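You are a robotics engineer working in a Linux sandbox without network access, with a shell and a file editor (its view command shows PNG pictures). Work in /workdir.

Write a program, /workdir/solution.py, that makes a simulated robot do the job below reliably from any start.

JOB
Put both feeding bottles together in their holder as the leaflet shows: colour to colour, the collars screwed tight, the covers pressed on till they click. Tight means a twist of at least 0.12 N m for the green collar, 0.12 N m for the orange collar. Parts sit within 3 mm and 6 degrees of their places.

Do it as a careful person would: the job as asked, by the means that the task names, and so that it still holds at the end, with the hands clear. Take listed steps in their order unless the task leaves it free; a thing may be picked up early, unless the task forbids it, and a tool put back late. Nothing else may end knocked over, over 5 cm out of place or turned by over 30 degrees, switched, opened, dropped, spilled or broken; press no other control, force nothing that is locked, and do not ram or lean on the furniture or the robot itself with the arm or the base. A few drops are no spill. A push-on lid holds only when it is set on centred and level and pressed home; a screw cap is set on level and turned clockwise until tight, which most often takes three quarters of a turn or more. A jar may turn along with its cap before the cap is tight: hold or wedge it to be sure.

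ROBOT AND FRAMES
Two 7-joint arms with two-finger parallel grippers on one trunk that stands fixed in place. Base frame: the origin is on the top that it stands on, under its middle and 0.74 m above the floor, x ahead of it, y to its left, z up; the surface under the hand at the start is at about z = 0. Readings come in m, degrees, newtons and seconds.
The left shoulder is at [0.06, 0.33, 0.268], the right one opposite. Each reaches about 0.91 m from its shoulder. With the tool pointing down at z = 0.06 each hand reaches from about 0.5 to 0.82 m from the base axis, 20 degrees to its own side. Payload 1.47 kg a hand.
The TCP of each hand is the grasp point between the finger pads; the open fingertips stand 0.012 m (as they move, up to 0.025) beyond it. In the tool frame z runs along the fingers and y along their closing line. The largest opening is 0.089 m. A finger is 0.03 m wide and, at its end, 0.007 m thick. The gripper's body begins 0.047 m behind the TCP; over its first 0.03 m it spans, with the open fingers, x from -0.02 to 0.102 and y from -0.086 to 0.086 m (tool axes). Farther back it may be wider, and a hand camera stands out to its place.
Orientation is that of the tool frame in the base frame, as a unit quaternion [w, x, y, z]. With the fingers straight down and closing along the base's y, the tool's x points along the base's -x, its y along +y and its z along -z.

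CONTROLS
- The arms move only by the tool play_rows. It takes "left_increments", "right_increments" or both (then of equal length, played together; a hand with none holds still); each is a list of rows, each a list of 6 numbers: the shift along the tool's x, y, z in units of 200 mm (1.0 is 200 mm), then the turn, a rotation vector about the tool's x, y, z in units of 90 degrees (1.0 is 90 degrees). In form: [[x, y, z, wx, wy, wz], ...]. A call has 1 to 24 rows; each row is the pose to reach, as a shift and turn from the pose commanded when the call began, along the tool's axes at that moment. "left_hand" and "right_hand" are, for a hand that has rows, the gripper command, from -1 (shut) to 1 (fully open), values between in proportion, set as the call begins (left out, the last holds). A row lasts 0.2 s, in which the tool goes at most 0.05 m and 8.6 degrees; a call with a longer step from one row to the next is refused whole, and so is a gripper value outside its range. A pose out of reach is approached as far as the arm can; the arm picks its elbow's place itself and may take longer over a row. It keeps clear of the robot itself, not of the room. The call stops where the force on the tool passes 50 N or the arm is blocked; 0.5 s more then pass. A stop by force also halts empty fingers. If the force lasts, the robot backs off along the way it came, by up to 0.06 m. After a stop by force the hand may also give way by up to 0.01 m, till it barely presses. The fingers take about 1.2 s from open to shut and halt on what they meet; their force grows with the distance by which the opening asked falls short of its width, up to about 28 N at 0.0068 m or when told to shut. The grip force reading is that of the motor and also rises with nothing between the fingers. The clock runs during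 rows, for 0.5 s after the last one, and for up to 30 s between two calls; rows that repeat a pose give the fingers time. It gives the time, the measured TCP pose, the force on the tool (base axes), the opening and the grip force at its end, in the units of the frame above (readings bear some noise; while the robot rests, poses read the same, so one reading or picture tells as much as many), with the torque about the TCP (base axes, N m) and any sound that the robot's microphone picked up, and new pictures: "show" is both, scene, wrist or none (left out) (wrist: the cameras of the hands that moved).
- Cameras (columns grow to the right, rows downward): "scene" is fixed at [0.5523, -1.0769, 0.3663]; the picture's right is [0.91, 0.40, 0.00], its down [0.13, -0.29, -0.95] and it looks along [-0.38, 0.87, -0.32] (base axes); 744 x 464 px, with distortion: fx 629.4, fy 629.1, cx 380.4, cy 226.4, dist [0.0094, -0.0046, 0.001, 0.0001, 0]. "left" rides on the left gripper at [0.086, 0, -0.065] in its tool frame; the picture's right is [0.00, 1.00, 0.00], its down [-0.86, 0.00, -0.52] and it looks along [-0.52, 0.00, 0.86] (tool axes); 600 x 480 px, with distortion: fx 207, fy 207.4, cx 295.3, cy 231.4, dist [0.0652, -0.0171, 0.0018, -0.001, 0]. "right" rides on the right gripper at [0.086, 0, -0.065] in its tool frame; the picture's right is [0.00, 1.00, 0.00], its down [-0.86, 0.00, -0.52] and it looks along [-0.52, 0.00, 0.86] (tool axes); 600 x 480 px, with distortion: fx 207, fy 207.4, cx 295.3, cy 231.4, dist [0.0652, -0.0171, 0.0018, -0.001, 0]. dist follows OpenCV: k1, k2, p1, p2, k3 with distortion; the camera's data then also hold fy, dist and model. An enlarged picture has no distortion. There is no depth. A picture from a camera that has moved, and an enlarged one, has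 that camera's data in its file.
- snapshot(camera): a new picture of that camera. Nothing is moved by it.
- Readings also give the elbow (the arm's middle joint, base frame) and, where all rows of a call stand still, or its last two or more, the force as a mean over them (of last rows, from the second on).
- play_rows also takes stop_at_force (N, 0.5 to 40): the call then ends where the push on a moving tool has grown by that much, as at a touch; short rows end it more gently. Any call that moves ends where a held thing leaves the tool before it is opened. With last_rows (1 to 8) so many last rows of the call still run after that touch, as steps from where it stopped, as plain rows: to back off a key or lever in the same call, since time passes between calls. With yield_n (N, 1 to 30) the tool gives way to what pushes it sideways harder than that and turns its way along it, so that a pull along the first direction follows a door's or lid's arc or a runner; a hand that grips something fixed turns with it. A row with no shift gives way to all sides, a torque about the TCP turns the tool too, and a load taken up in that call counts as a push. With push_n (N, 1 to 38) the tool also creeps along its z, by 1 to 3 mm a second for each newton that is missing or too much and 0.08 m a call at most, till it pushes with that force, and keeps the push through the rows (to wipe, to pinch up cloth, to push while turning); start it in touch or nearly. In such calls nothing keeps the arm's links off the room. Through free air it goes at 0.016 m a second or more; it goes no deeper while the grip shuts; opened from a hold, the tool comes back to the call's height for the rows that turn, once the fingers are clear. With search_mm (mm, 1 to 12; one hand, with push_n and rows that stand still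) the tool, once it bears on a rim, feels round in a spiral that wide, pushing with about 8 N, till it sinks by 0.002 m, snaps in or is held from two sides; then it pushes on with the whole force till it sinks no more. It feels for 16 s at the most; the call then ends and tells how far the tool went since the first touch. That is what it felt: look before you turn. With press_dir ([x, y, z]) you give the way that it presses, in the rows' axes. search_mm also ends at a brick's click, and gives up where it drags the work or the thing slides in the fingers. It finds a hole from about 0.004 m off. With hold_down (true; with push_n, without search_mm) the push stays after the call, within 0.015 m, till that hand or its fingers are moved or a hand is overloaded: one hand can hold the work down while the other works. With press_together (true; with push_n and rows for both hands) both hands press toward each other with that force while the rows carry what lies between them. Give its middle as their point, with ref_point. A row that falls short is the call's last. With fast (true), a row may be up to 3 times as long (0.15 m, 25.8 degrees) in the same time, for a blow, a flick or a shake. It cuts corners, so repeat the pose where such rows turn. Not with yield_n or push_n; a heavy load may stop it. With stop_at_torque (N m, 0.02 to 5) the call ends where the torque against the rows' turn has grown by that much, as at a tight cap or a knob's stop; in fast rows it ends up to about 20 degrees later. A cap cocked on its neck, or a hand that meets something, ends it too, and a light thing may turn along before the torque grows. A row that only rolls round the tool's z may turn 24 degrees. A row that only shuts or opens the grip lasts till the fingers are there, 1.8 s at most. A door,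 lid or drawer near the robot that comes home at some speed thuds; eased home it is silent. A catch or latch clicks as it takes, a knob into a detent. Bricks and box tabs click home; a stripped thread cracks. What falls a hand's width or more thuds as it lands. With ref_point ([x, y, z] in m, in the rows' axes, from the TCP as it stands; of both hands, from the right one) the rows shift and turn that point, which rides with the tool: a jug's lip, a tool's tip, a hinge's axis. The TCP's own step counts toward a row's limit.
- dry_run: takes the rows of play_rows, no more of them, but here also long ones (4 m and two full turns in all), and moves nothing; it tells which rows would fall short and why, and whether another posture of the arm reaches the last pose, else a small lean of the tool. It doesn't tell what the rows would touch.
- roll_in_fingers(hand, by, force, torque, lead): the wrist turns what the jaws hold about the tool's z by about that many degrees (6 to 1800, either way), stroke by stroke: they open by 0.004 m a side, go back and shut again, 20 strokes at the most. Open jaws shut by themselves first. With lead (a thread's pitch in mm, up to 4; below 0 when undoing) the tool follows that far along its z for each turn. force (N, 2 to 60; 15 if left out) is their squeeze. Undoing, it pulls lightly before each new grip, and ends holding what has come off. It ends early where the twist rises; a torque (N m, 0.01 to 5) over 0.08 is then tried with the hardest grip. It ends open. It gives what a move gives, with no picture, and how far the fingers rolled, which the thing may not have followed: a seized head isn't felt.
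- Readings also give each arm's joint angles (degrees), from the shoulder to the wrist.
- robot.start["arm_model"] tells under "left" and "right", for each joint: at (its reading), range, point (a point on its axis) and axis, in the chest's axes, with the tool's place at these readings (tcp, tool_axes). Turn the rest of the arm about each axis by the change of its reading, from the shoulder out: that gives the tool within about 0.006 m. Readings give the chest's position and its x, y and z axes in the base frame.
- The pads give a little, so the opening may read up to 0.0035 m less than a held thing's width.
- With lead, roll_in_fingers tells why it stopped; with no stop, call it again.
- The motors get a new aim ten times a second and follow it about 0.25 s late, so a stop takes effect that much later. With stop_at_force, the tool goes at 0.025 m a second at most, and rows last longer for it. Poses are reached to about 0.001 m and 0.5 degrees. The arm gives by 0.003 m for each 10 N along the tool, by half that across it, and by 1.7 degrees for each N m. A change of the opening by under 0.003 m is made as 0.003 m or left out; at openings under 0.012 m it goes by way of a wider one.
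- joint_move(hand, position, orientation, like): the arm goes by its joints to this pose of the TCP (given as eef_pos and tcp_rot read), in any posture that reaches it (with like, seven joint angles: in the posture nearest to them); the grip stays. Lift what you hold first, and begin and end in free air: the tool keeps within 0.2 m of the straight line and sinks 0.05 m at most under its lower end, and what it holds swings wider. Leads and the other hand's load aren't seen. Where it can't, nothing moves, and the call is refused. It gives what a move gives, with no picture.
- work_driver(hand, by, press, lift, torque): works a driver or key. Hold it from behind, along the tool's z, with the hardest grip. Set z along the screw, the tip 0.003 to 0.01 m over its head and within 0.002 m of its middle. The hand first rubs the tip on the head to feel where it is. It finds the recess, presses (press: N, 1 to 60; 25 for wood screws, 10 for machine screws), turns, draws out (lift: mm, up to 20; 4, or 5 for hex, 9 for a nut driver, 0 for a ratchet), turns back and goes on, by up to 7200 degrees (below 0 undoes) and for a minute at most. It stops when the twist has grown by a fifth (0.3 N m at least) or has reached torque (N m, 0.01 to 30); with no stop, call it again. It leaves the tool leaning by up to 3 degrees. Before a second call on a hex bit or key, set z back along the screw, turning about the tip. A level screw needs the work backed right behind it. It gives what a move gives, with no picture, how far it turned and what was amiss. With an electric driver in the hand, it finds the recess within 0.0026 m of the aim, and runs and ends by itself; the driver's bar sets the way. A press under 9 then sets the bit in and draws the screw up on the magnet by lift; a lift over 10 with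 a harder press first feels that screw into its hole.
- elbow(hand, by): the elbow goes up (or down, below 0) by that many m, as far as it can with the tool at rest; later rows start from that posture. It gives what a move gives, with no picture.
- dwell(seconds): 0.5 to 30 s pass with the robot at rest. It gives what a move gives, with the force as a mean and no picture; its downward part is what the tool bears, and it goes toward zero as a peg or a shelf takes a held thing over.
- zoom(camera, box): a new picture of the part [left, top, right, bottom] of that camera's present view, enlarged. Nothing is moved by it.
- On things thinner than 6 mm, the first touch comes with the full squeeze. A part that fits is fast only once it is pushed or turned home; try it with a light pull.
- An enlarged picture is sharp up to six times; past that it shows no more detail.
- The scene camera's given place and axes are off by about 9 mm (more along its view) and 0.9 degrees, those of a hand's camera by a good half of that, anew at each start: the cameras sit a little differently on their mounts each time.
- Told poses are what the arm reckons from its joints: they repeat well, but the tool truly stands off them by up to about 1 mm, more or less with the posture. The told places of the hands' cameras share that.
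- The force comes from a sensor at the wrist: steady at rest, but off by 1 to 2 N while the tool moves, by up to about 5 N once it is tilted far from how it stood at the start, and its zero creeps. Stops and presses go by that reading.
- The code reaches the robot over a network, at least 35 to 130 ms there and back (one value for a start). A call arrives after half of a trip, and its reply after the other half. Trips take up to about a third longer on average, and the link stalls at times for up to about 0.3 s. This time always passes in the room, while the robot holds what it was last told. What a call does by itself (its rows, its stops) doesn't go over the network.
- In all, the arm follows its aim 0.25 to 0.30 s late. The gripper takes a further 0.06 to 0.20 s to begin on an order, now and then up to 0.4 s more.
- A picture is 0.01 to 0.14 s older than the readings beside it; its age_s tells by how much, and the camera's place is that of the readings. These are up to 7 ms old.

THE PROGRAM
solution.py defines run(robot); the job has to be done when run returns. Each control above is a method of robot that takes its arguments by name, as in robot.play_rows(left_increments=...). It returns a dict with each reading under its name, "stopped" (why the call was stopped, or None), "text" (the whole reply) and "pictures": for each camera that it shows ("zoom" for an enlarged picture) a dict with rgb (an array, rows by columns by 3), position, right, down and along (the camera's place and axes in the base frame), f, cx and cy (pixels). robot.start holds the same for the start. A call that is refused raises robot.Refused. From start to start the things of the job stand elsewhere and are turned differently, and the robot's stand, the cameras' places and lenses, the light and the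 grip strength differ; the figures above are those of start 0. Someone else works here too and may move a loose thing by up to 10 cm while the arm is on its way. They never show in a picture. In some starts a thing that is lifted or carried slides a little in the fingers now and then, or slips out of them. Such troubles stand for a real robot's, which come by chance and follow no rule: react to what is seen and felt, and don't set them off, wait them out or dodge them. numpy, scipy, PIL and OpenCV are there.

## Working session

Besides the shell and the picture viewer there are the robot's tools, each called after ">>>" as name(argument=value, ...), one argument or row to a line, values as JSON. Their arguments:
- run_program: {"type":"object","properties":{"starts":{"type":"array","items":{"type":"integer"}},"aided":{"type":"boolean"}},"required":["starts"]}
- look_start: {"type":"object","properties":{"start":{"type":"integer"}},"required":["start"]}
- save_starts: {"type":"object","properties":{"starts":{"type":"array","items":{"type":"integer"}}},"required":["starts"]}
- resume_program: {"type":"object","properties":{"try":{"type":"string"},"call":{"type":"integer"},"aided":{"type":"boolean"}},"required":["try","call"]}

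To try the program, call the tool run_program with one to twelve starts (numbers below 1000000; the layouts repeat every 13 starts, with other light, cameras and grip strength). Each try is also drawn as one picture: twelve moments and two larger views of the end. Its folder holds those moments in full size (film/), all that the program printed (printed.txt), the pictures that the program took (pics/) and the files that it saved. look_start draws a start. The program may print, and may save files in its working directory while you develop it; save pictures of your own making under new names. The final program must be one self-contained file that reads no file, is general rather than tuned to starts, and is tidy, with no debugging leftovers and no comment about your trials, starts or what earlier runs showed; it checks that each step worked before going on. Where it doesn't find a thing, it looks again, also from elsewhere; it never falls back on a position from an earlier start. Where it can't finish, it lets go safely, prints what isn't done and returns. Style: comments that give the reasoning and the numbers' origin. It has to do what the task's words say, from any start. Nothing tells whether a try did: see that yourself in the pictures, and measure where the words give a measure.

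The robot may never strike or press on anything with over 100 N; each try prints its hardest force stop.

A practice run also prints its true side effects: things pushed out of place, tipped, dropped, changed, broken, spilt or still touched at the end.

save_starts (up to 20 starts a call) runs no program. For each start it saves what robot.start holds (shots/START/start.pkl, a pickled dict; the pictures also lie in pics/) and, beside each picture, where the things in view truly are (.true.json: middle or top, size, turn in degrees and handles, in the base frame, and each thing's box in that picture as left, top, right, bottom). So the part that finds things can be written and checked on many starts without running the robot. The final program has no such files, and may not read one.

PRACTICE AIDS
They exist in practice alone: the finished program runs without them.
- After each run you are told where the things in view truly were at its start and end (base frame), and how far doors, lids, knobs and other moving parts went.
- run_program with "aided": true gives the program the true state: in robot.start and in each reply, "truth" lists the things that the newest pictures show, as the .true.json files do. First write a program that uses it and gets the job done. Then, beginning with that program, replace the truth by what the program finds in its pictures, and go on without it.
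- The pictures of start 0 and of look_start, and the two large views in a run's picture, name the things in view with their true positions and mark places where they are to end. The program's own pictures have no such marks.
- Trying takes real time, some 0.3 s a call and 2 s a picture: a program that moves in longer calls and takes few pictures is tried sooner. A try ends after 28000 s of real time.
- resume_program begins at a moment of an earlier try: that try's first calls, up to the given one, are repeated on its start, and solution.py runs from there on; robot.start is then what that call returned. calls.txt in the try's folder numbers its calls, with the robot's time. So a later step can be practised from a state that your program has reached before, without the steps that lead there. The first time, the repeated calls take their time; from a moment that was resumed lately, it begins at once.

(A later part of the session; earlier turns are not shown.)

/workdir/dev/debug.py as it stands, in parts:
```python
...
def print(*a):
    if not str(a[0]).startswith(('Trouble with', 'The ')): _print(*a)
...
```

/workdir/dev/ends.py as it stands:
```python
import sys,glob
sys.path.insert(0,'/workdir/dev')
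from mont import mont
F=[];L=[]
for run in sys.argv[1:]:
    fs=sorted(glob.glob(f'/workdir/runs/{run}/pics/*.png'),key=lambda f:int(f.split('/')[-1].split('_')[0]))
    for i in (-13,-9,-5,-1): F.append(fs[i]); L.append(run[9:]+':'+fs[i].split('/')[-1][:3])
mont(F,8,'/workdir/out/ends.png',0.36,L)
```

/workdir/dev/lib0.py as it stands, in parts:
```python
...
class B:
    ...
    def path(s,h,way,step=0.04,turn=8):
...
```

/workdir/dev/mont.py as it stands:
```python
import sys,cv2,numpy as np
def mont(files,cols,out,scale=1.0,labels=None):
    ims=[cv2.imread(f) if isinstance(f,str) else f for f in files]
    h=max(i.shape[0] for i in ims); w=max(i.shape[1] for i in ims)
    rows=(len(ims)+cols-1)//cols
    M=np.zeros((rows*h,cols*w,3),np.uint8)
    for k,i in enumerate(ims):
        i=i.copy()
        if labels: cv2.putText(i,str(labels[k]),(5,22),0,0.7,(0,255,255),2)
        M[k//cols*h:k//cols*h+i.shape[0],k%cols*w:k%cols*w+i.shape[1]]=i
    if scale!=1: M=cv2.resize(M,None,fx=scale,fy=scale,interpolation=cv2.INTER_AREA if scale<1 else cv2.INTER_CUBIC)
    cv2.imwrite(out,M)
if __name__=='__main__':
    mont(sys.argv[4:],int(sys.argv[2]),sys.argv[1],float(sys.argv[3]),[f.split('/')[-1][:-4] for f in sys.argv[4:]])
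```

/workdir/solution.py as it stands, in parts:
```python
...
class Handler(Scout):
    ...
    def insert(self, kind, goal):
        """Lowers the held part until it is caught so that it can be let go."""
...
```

View /workdir/out/m1.png

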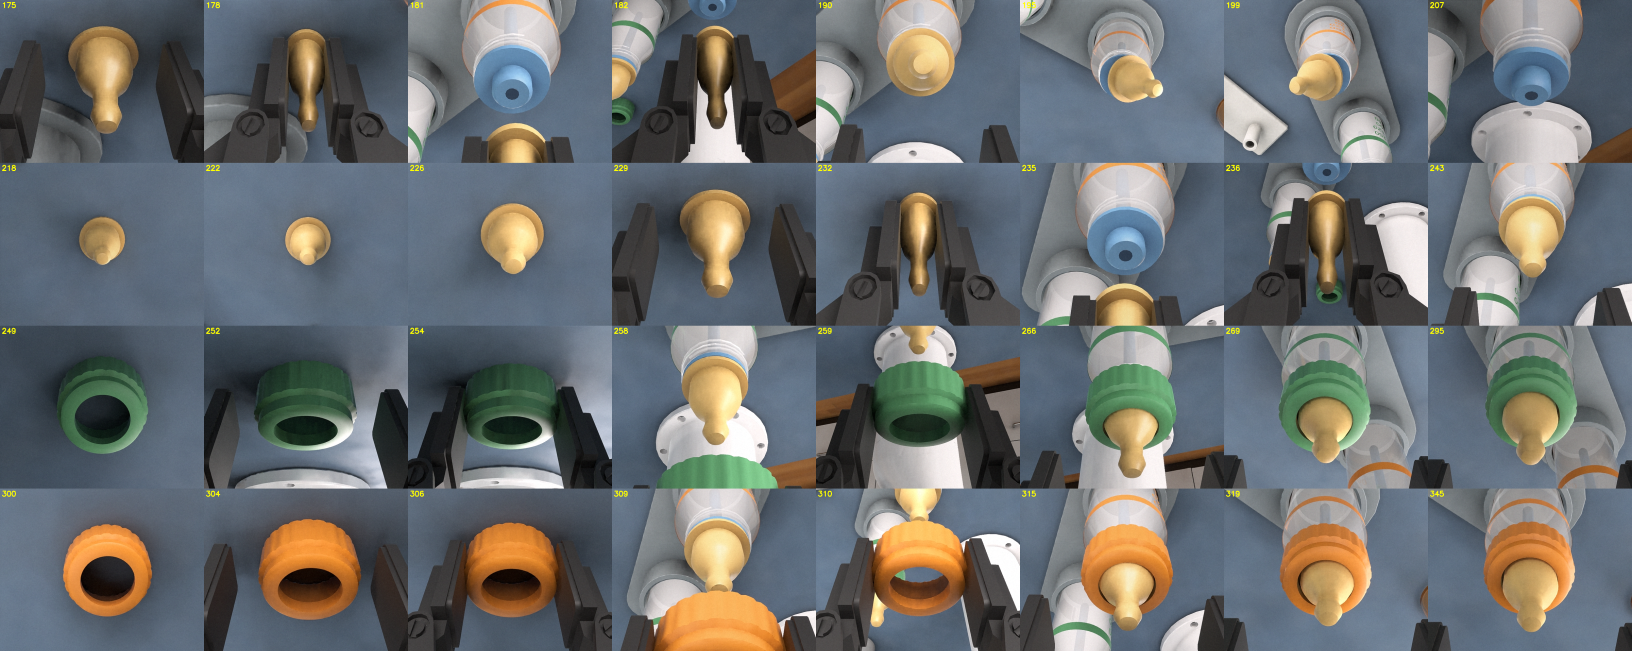

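>>> run_program(
  starts=[128,129,130,131,132,133,135],
)

```text
start 128: the program ran to its end; ended at 432 s after 308 calls; force stops 0; side effects: none; picture: runs/062_start128/film.png
truly, at the start (base frame, m): bottle holder middle [0.245, -0.289, 0.017], turned -61.0 degrees; green feeding bottle middle [0.196, -0.114, 0.056], turned -63.0 degrees; vent tube middle [0.296, -0.143, 0.059], turned -43.0 degrees; teat middle [0.143, -0.164, 0.021], turned -85.0 degrees; orange feeding bottle middle [0.451, -0.282, 0.056], turned -37.0 degrees; vent tube middle [0.347, -0.191, 0.059], turned -43.0 degrees; teat middle [0.413, -0.475, 0.021], turned -68.0 degrees; green collar middle [0.027, -0.193, 0.011], turned 49.0 degrees; green teat cover middle [0.053, -0.09, 0.023], turned 73.0 degrees; orange collar middle [0.417, -0.588, 0.011], turned 45.0 degrees; orange teat cover middle [0.462, -0.384, 0.023], turned 73.0 degrees; feeding bottle leaflet middle [0.45, -0.052, 0.133], turned -49.0 degrees; drying stand middle [0.321, -0.167, 0.022], turned -43.0 degrees
truly, at the end (base frame, m): bottle holder middle [0.247, -0.289, 0.017], turned -64.0 degrees; green feeding bottle middle [0.224, -0.239, 0.064], turned -84.0 degrees; vent tube middle [0.223, -0.239, 0.083], turned -21.0 degrees; orange feeding bottle middle [0.272, -0.338, 0.064], turned -66.0 degrees; vent tube middle [0.272, -0.338, 0.083], turned -94.0 degrees; teat middle [0.272, -0.338, 0.144], turned -63.0 degrees; green collar middle [0.224, -0.239, 0.121], turned 120.0 degrees; green teat cover middle [0.224, -0.239, 0.149], turned 12.0 degrees; orange collar middle [0.272, -0.338, 0.121], turned -123.0 degrees; orange teat cover middle [0.272, -0.338, 0.149],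 turned 77.0 degrees; tea set leaflet middle [0.257, 0.54, 0.133], turned 135.0 degrees
The green collar is tight, at 0.30 N m.
The orange collar is tight, at 0.30 N m.
The green cover has clicked on.
The orange cover has clicked on.
Both bottles are put together.

start 129: the program ran to its end; ended at 415 s after 314 calls; force stops 0; side effects: none; picture: runs/062_start129/film.png
truly, at the start (base frame, m): bottle holder middle [0.322, -0.421, 0.017], turned -74.0 degrees; green feeding bottle middle [0.336, -0.163, 0.056], turned -49.0 degrees; vent tube middle [0.463, -0.276, 0.059], turned -70.0 degrees; teat middle [0.359, -0.248, 0.021], turned -46.0 degrees; orange feeding bottle middle [0.506, -0.481, 0.056], turned -17.0 degrees; vent tube middle [0.487, -0.342, 0.059], turned -70.0 degrees; teat middle [0.427, -0.536, 0.021], turned -82.0 degrees; green collar middle [0.041, -0.22, 0.011], turned 41.0 degrees; green teat cover middle [0.17, -0.254, 0.023], turned 16.0 degrees; orange collar middle [0.463, -0.623, 0.011], turned 53.0 degrees; orange teat cover middle [0.576, -0.548, 0.023], turned 60.0 degrees; feeding bottle leaflet middle [0.593, -0.161, 0.133], turned -39.0 degrees; drying stand middle [0.475, -0.309, 0.022], turned -70.0 degrees
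truly, at the end (base frame, m): bottle holder middle [0.323, -0.42, 0.017], turned -74.0 degrees; green feeding bottle middle [0.308, -0.367, 0.064], turned -116.0 degrees; vent tube middle [0.308, -0.367, 0.083], turned -74.0 degrees; teat middle [0.308, -0.367, 0.144], turned -100.0 degrees; orange feeding bottle middle [0.338, -0.473, 0.064], turned -52.0 degrees; vent tube middle [0.338, -0.473, 0.083], turned -123.0 degrees; green collar middle [0.308, -0.367, 0.121], turned 82.0 degrees; green teat cover middle [0.308, -0.367, 0.149], turned 6.0 degrees; orange collar middle [0.338, -0.473, 0.121], turned -146.0 degrees; orange teat cover middle [0.338, -0.473, 0.149], turned 55.0 degrees; tea set leaflet middle [0.328, 0.469, 0.133], turned 135.0 degrees; drying stand middle [0.474, -0.309, 0.022], turned -70.0 degrees
The green collar is tight, at 0.30 N m.
The orange collar is tight, at 0.30 N m.
Trouble with the green cover: the green cover is not where it was.
The green cover has clicked on.
The orange cover has clicked on.
Both bottles are put together.

start 130: the program ran to its end; ended at 486 s after 371 calls; force stops 0; side effects: none; picture: runs/062_start130/film.png
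truly, at the start (base frame, m): bottle holder middle [0.266, -0.317, 0.017], turned -27.0 degrees; green feeding bottle middle [0.233, -0.082, 0.056], turned -72.0 degrees; vent tube middle [0.302, -0.166, 0.059], turned -39.0 degrees; teat middle [0.156, -0.161, 0.021], turned -49.0 degrees; orange feeding bottle middle [0.495, -0.337, 0.056], turned -49.0 degrees; vent tube middle [0.356, -0.21, 0.059], turned -39.0 degrees; teat middle [0.44, -0.376, 0.021], turned -68.0 degrees; green teat cover middle [0.087, -0.198, 0.023], turned 70.0 degrees; orange collar middle [0.32, -0.584, 0.011], turned 56.0 degrees; orange teat cover middle [0.473, -0.543, 0.023], turned 48.0 degrees; feeding bottle leaflet middle [0.416, -0.012, 0.133], turned -38.0 degrees; drying stand middle [0.329, -0.188, 0.022], turned -39.0 degrees
truly, at the end (base frame, m): bottle holder middle [0.267, -0.318, 0.017], turned -28.0 degrees; green feeding bottle middle [0.219, -0.292, 0.064], turned -141.0 degrees; vent tube middle [0.218, -0.291, 0.083], turned -89.0 degrees; orange feeding bottle middle [0.316, -0.343, 0.064], turned -39.0 degrees; vent tube middle [0.316, -0.343, 0.083], turned -81.0 degrees; teat middle [0.316, -0.343, 0.144], turned -88.0 degrees; green collar middle [0.219, -0.292, 0.121], turned 39.0 degrees; green teat cover middle [0.219, -0.292, 0.149], turned 0.0 degrees; orange collar middle [0.316, -0.343, 0.121], turned -104.0 degrees; orange teat cover middle [0.316, -0.343, 0.149], turned 75.0 degrees; tea set leaflet middle [0.257, 0.54, 0.133], turned 135.0 degrees
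Trouble with the orange bottle: the part slipped out of the fingers.
The green collar is tight, at 0.30 N m.
The orange collar is tight, at 0.30 N m.
The green cover has clicked on.
The orange cover has clicked on.
Both bottles are put together.

start 131: the program ran to its end; ended at 440 s after 323 calls; force stops 0; side effects: none; picture: runs/062_start131/film.png
truly, at the start (base frame, m): bottle holder middle [0.248, -0.311, 0.017], turned -31.0 degrees; green feeding bottle middle [0.279, -0.12, 0.056], turned -61.0 degrees; vent tube middle [0.372, -0.203, 0.059], turned -57.0 degrees; teat middle [0.111, -0.173, 0.021], turned -55.0 degrees; orange feeding bottle middle [0.437, -0.434, 0.056], turned -44.0 degrees; vent tube middle [0.411, -0.261, 0.059], turned -57.0 degrees; teat middle [0.247, -0.487, 0.021], turned -78.0 degrees; green collar middle [0.017, -0.119, 0.011], turned 68.0 degrees; green teat cover middle [0.173, -0.112, 0.023], turned 51.0 degrees; orange collar middle [0.355, -0.527, 0.011], turned 43.0 degrees; orange teat cover middle [0.534, -0.492, 0.023], turned 82.0 degrees; feeding bottle leaflet middle [0.458, -0.049, 0.133], turned -47.0 degrees; drying stand middle [0.391, -0.232, 0.022], turned -57.0 degrees
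truly, at the end (base frame, m): bottle holder middle [0.249, -0.311, 0.017], turned -32.0 degrees; green feeding bottle middle [0.203, -0.281, 0.064], turned -130.0 degrees; vent tube middle [0.203, -0.281, 0.083], turned -72.0 degrees; orange feeding bottle middle [0.297, -0.339, 0.064], turned -69.0 degrees; vent tube middle [0.296, -0.339, 0.083], turned -107.0 degrees; teat middle [0.296, -0.339, 0.144], turned -80.0 degrees; green collar middle [0.203, -0.281, 0.121], turned 137.0 degrees; green teat cover middle [0.203, -0.281, 0.149], turned 6.0 degrees; orange collar middle [0.297, -0.339, 0.121], turned -143.0 degrees; orange teat cover middle [0.297, -0.339, 0.149], turned 103.0 degrees; tea set leaflet middle [0.257, 0.54, 0.133], turned 135.0 degrees; drying stand middle [0.391, -0.231, 0.022], turned -57.0 degrees
The green collar is tight, at 0.30 N m.
The orange collar is tight, at 0.30 N m.
The green cover has clicked on.
The orange cover has clicked on.
Both bottles are put together.

start 132: the program ran to its end; ended at 421 s after 316 calls; force stops 0; side effects: none; picture: runs/062_start132/film.png
truly, at the start (base frame, m): bottle holder middle [0.258, -0.348, 0.017], turned -66.0 degrees; green feeding bottle middle [0.164, -0.096, 0.056], turned -63.0 degrees; vent tube middle [0.35, -0.165, 0.059], turned -71.0 degrees; teat middle [0.058, -0.212, 0.021], turned -17.0 degrees; orange feeding bottle middle [0.452, -0.284, 0.056], turned -60.0 degrees; vent tube middle [0.372, -0.231, 0.059], turned -71.0 degrees; teat middle [0.388, -0.451, 0.021], turned -78.0 degrees; green collar middle [-0.048, -0.206, 0.011], turned 54.0 degrees; green teat cover middle [0.209, 0.01, 0.023], turned 16.0 degrees; orange collar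 middle [0.4, -0.542, 0.011], turned 17.0 degrees; orange teat cover middle [0.522, -0.476, 0.023], turned 74.0 degrees; feeding bottle leaflet middle [0.461, -0.027, 0.133], turned -46.0 degrees; drying stand middle [0.361, -0.198, 0.022], turned -71.0 degrees
truly, at the end (base frame, m): bottle holder middle [0.259, -0.347, 0.017], turned -66.0 degrees; green feeding bottle middle [0.237, -0.297, 0.064], turned -164.0 degrees; vent tube middle [0.237, -0.296, 0.083], turned -98.0 degrees; orange feeding bottle middle [0.282, -0.397, 0.064], turned -106.0 degrees; vent tube middle [0.282, -0.397, 0.083], turned -114.0 degrees; teat middle [0.282, -0.397, 0.144], turned -92.0 degrees; green collar middle [0.237, -0.297, 0.121], turned 43.0 degrees; green teat cover middle [0.237, -0.297, 0.149], turned -56.0 degrees; orange collar middle [0.282, -0.397, 0.121], turned -169.0 degrees; orange teat cover middle [0.282, -0.397, 0.149], turned 72.0 degrees; tea set leaflet middle [0.257, 0.54, 0.133], turned 135.0 degrees
The green collar is tight, at 0.30 N m.
The orange collar is tight, at 0.30 N m.
The green cover has clicked on.
The orange cover has clicked on.
Both bottles are put together.

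start 133: the program ran to its end; ended at 442 s after 349 calls; force stops 0; side effects: none; picture: runs/062_start133/film.png
truly, at the start (base frame, m): bottle holder middle [0.221, -0.289, 0.017], turned -42.0 degrees; green feeding bottle middle [0.283, -0.13, 0.056], turned -53.0 degrees; vent tube middle [0.338, -0.194, 0.059], turned -56.0 degrees; teat middle [0.141, -0.13, 0.021], turned -14.0 degrees; orange feeding bottle middle [0.463, -0.355, 0.056], turned -83.0 degrees; vent tube middle [0.377, -0.252, 0.059], turned -56.0 degrees; teat middle [0.292, -0.52, 0.021], turned -25.0 degrees; green collar middle [0.016, -0.169, 0.011], turned 26.0 degrees; green teat cover middle [0.163, -0.049, 0.023], turned 46.0 degrees; orange collar middle [0.387, -0.59, 0.011], turned 32.0 degrees; orange teat cover middle [0.477, -0.511, 0.023], turned 69.0 degrees; feeding bottle leaflet middle [0.54, -0.14, 0.133], turned -51.0 degrees; drying stand middle [0.358, -0.223, 0.022], turned -56.0 degrees
truly, at the end (base frame, m): bottle holder middle [0.221, -0.284, 0.017], turned -45.0 degrees; green feeding bottle middle [0.182, -0.244, 0.064], turned -75.0 degrees; vent tube middle [0.182, -0.245, 0.083], turned -39.0 degrees; orange feeding bottle middle [0.26, -0.323, 0.064], turned -112.0 degrees; vent tube middle [0.261, -0.322, 0.083], turned -102.0 degrees; green collar middle [0.182, -0.244, 0.121], turned 95.0 degrees; green teat cover middle [0.182, -0.244, 0.149], turned 15.0 degrees; orange collar middle [0.26, -0.323, 0.121], turned -145.0 degrees; orange teat cover middle [0.26, -0.323, 0.149], turned 98.0 degrees; tea set leaflet middle [0.257, 0.54, 0.133], turned 135.0 degrees; drying stand middle [0.357, -0.223, 0.022],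 turned -56.0 degrees
The green collar is tight, at 0.30 N m.
The orange collar is tight, at 0.30 N m.
The green cover has clicked on.
The orange cover has clicked on.
Both bottles are put together.

start 135: the program ran to its end; ended at 398 s after 302 calls; force stops 0; side effects: none; picture: runs/062_start135/film.png
truly, at the start (base frame, m): bottle holder middle [0.248, -0.306, 0.017], turned -65.0 degrees; green feeding bottle middle [0.251, -0.084, 0.056], turned -33.0 degrees; vent tube middle [0.33, -0.141, 0.059], turned -50.0 degrees; teat middle [0.083, -0.212, 0.021], turned -45.0 degrees; orange feeding bottle middle [0.447, -0.278, 0.056], turned -53.0 degrees; vent tube middle [0.375, -0.195, 0.059], turned -50.0 degrees; teat middle [0.34, -0.504, 0.021], turned -45.0 degrees; green teat cover middle [0.141, -0.051, 0.023], turned 18.0 degrees; orange collar middle [0.447, -0.424, 0.011], turned 44.0 degrees; orange teat cover middle [0.519, -0.502, 0.023], turned 57.0 degrees; feeding bottle leaflet middle [0.429, -0.022, 0.133], turned -45.0 degrees; drying stand middle [0.353, -0.168, 0.022], turned -50.0 degrees
truly, at the end (base frame, m): bottle holder middle [0.249, -0.306, 0.017], turned -65.0 degrees; green feeding bottle middle [0.226, -0.255, 0.064], turned -50.0 degrees; vent tube middle [0.227, -0.255, 0.083], turned -32.0 degrees; orange feeding bottle middle [0.272, -0.355, 0.064], turned -113.0 degrees; vent tube middle [0.272, -0.355, 0.083], turned -130.0 degrees; green collar middle [0.226, -0.255, 0.121], turned 59.0 degrees; green teat cover middle [0.226, -0.255, 0.149], turned -30.0 degrees; orange collar middle [0.272, -0.355, 0.121], turned -175.0 degrees; orange teat cover middle [0.272, -0.355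, 0.149], turned 68.0 degrees; tea set leaflet middle [0.257, 0.54, 0.133], turned 135.0 degrees
The green collar is tight, at 0.30 N m.
The orange collar is tight, at 0.30 N m.
The green cover has clicked on.
The orange cover has clicked on.
Both bottles are put together.
```

```bash
cd /workdir; python3 dev/ends.py 062_start128 062_start129 062_start130 062_start131 062_start132 062_start133 062_start135; python3 - <<'E'
import sys,glob
sys.path.insert(0,'dev')
from mont import mont
def fs(run): return [f for f in sorted(glob.glob(f'runs/{run}/pics/*.png'),key=lambda f:int(f.split('/')[-1].split('_')[0])) if not f.split('/')[-1].startswith('000')]
a=fs('062_start130')[17:41]; b=fs('062_start129')[-23:-15]; c=fs('061_start127')[-23:-15]
sel=a+b+c
mont(sel,8,'out/m1.png',0.34,[f.split('/')[1][9:]+':'+f.split('/')[-1][:3] for f in sel])
E
cmp solution.py out/final_v3.py && echo "solution.py unchanged"
```

```text
solution.py unchanged
```

View /workdir/out/ends.png

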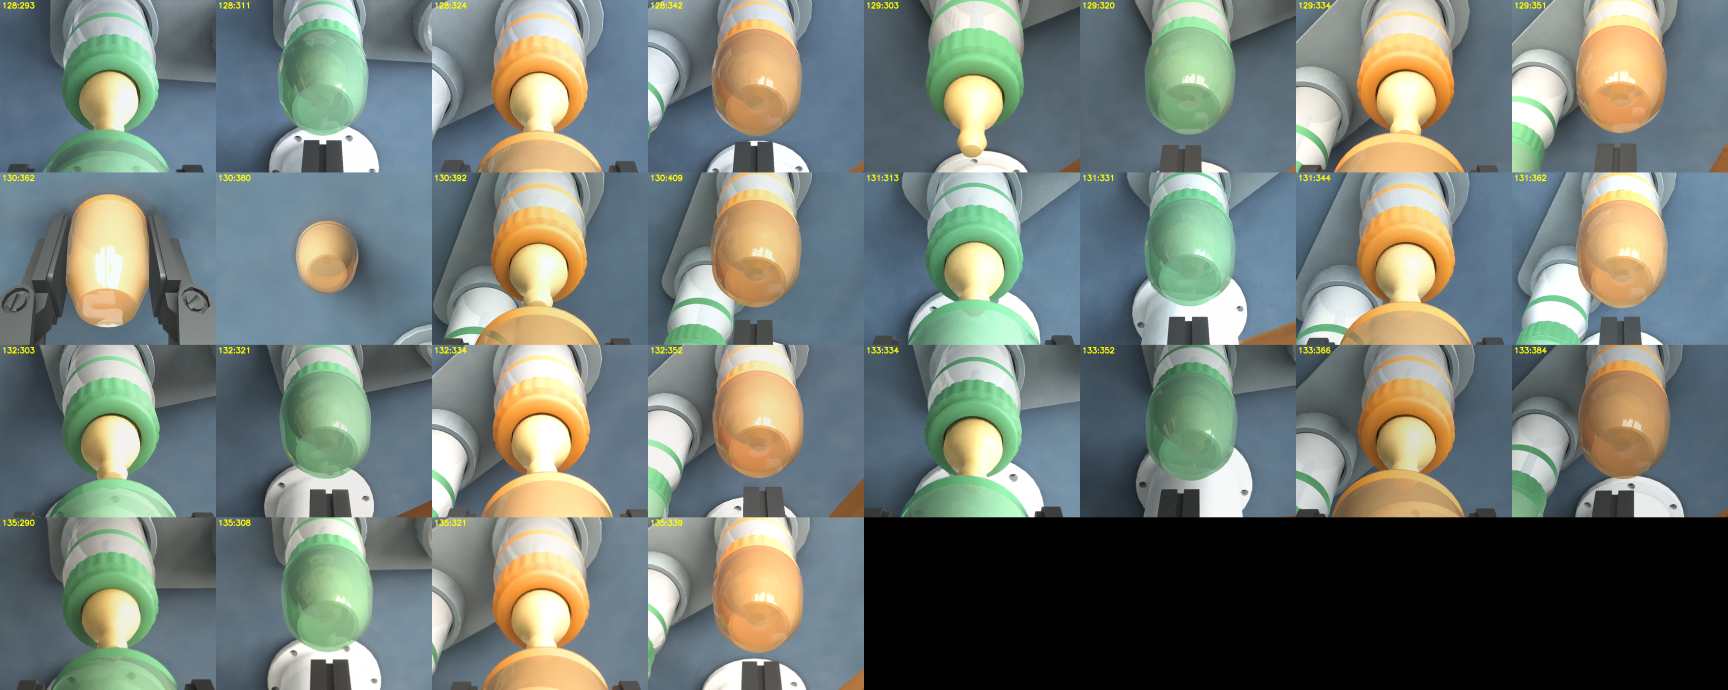

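View /workdir/out/m1.png

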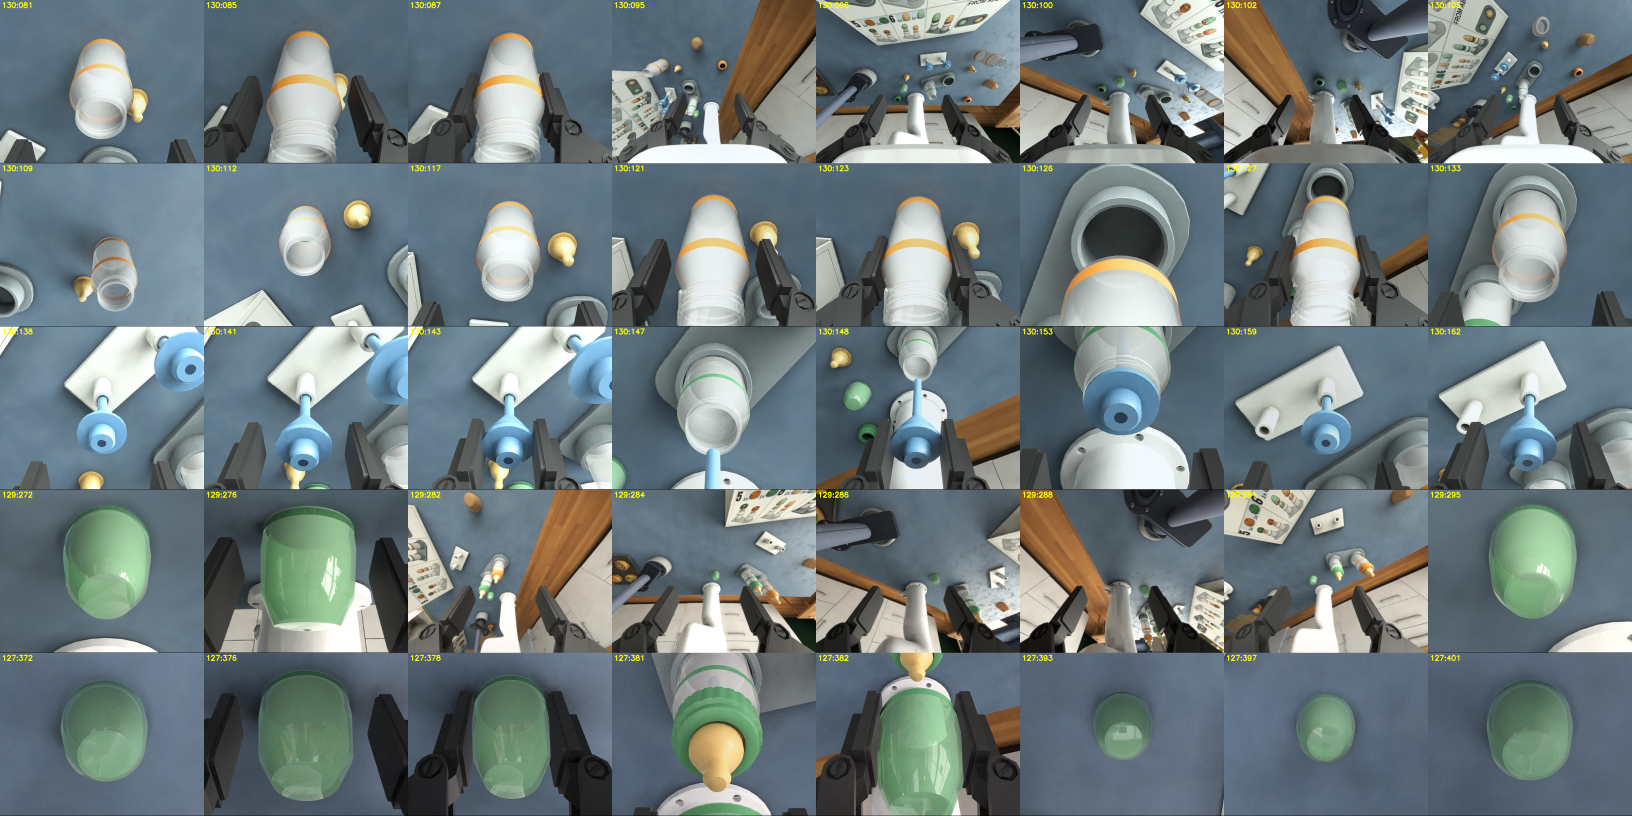

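```bash
cd /workdir; python3 - <<'E'
import sys,glob
sys.path.insert(0,'dev')
from mont import mont
def fs(run): return [f for f in sorted(glob.glob(f'runs/{run}/pics/*.png'),key=lambda f:int(f.split('/')[-1].split('_')[0])) if not f.split('/')[-1].startswith('000')]
a=fs('062_start130')[-24:-8]; c=fs('061_start127')[-30:-22]
sel=a+c
mont(sel,8,'out/m1.png',0.34,[f.split('/')[1][9:]+':'+f.split('/')[-1][:3] for f in sel])
for r in sorted(glob.glob('runs/06[12]_*')): print(r[5:], len(fs(r[5:])), 'pictures')
E
```

```text
061_start123 79 pictures
061_start124 79 pictures
061_start125 79 pictures
061_start126 79 pictures
061_start127 104 pictures
061_start134 79 pictures
062_start128 79 pictures
062_start129 86 pictures
062_start130 96 pictures
062_start131 79 pictures
062_start132 79 pictures
062_start133 79 pictures
062_start135 79 pictures
```

View /workdir/out/m1.png

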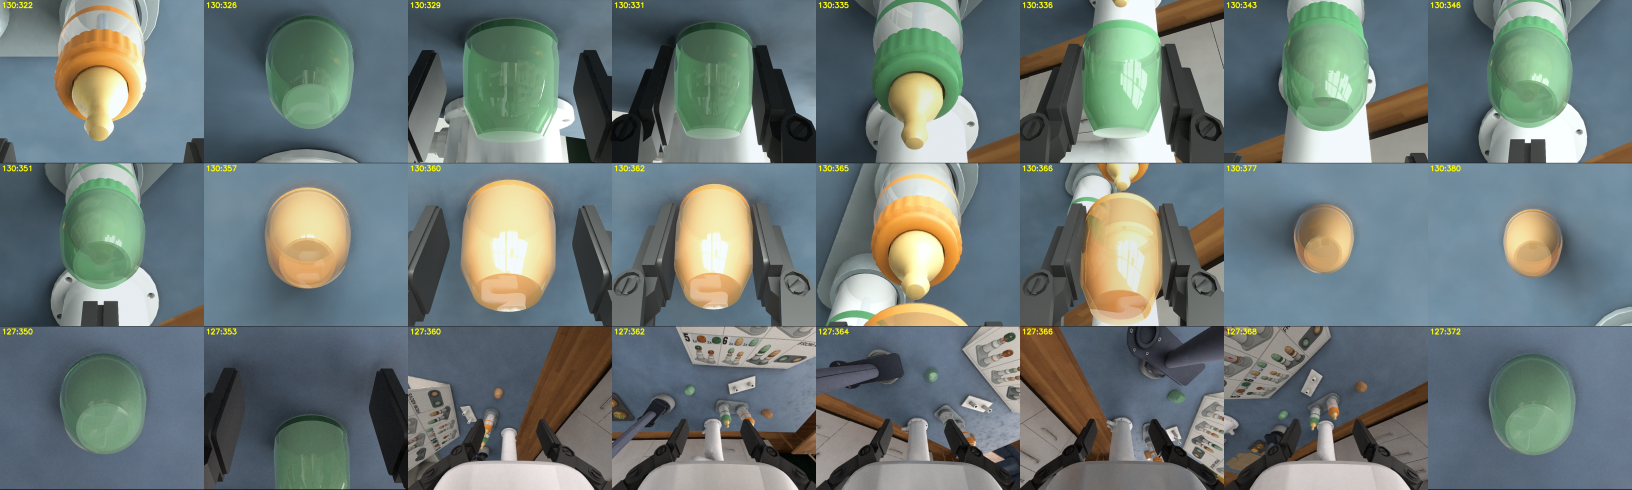

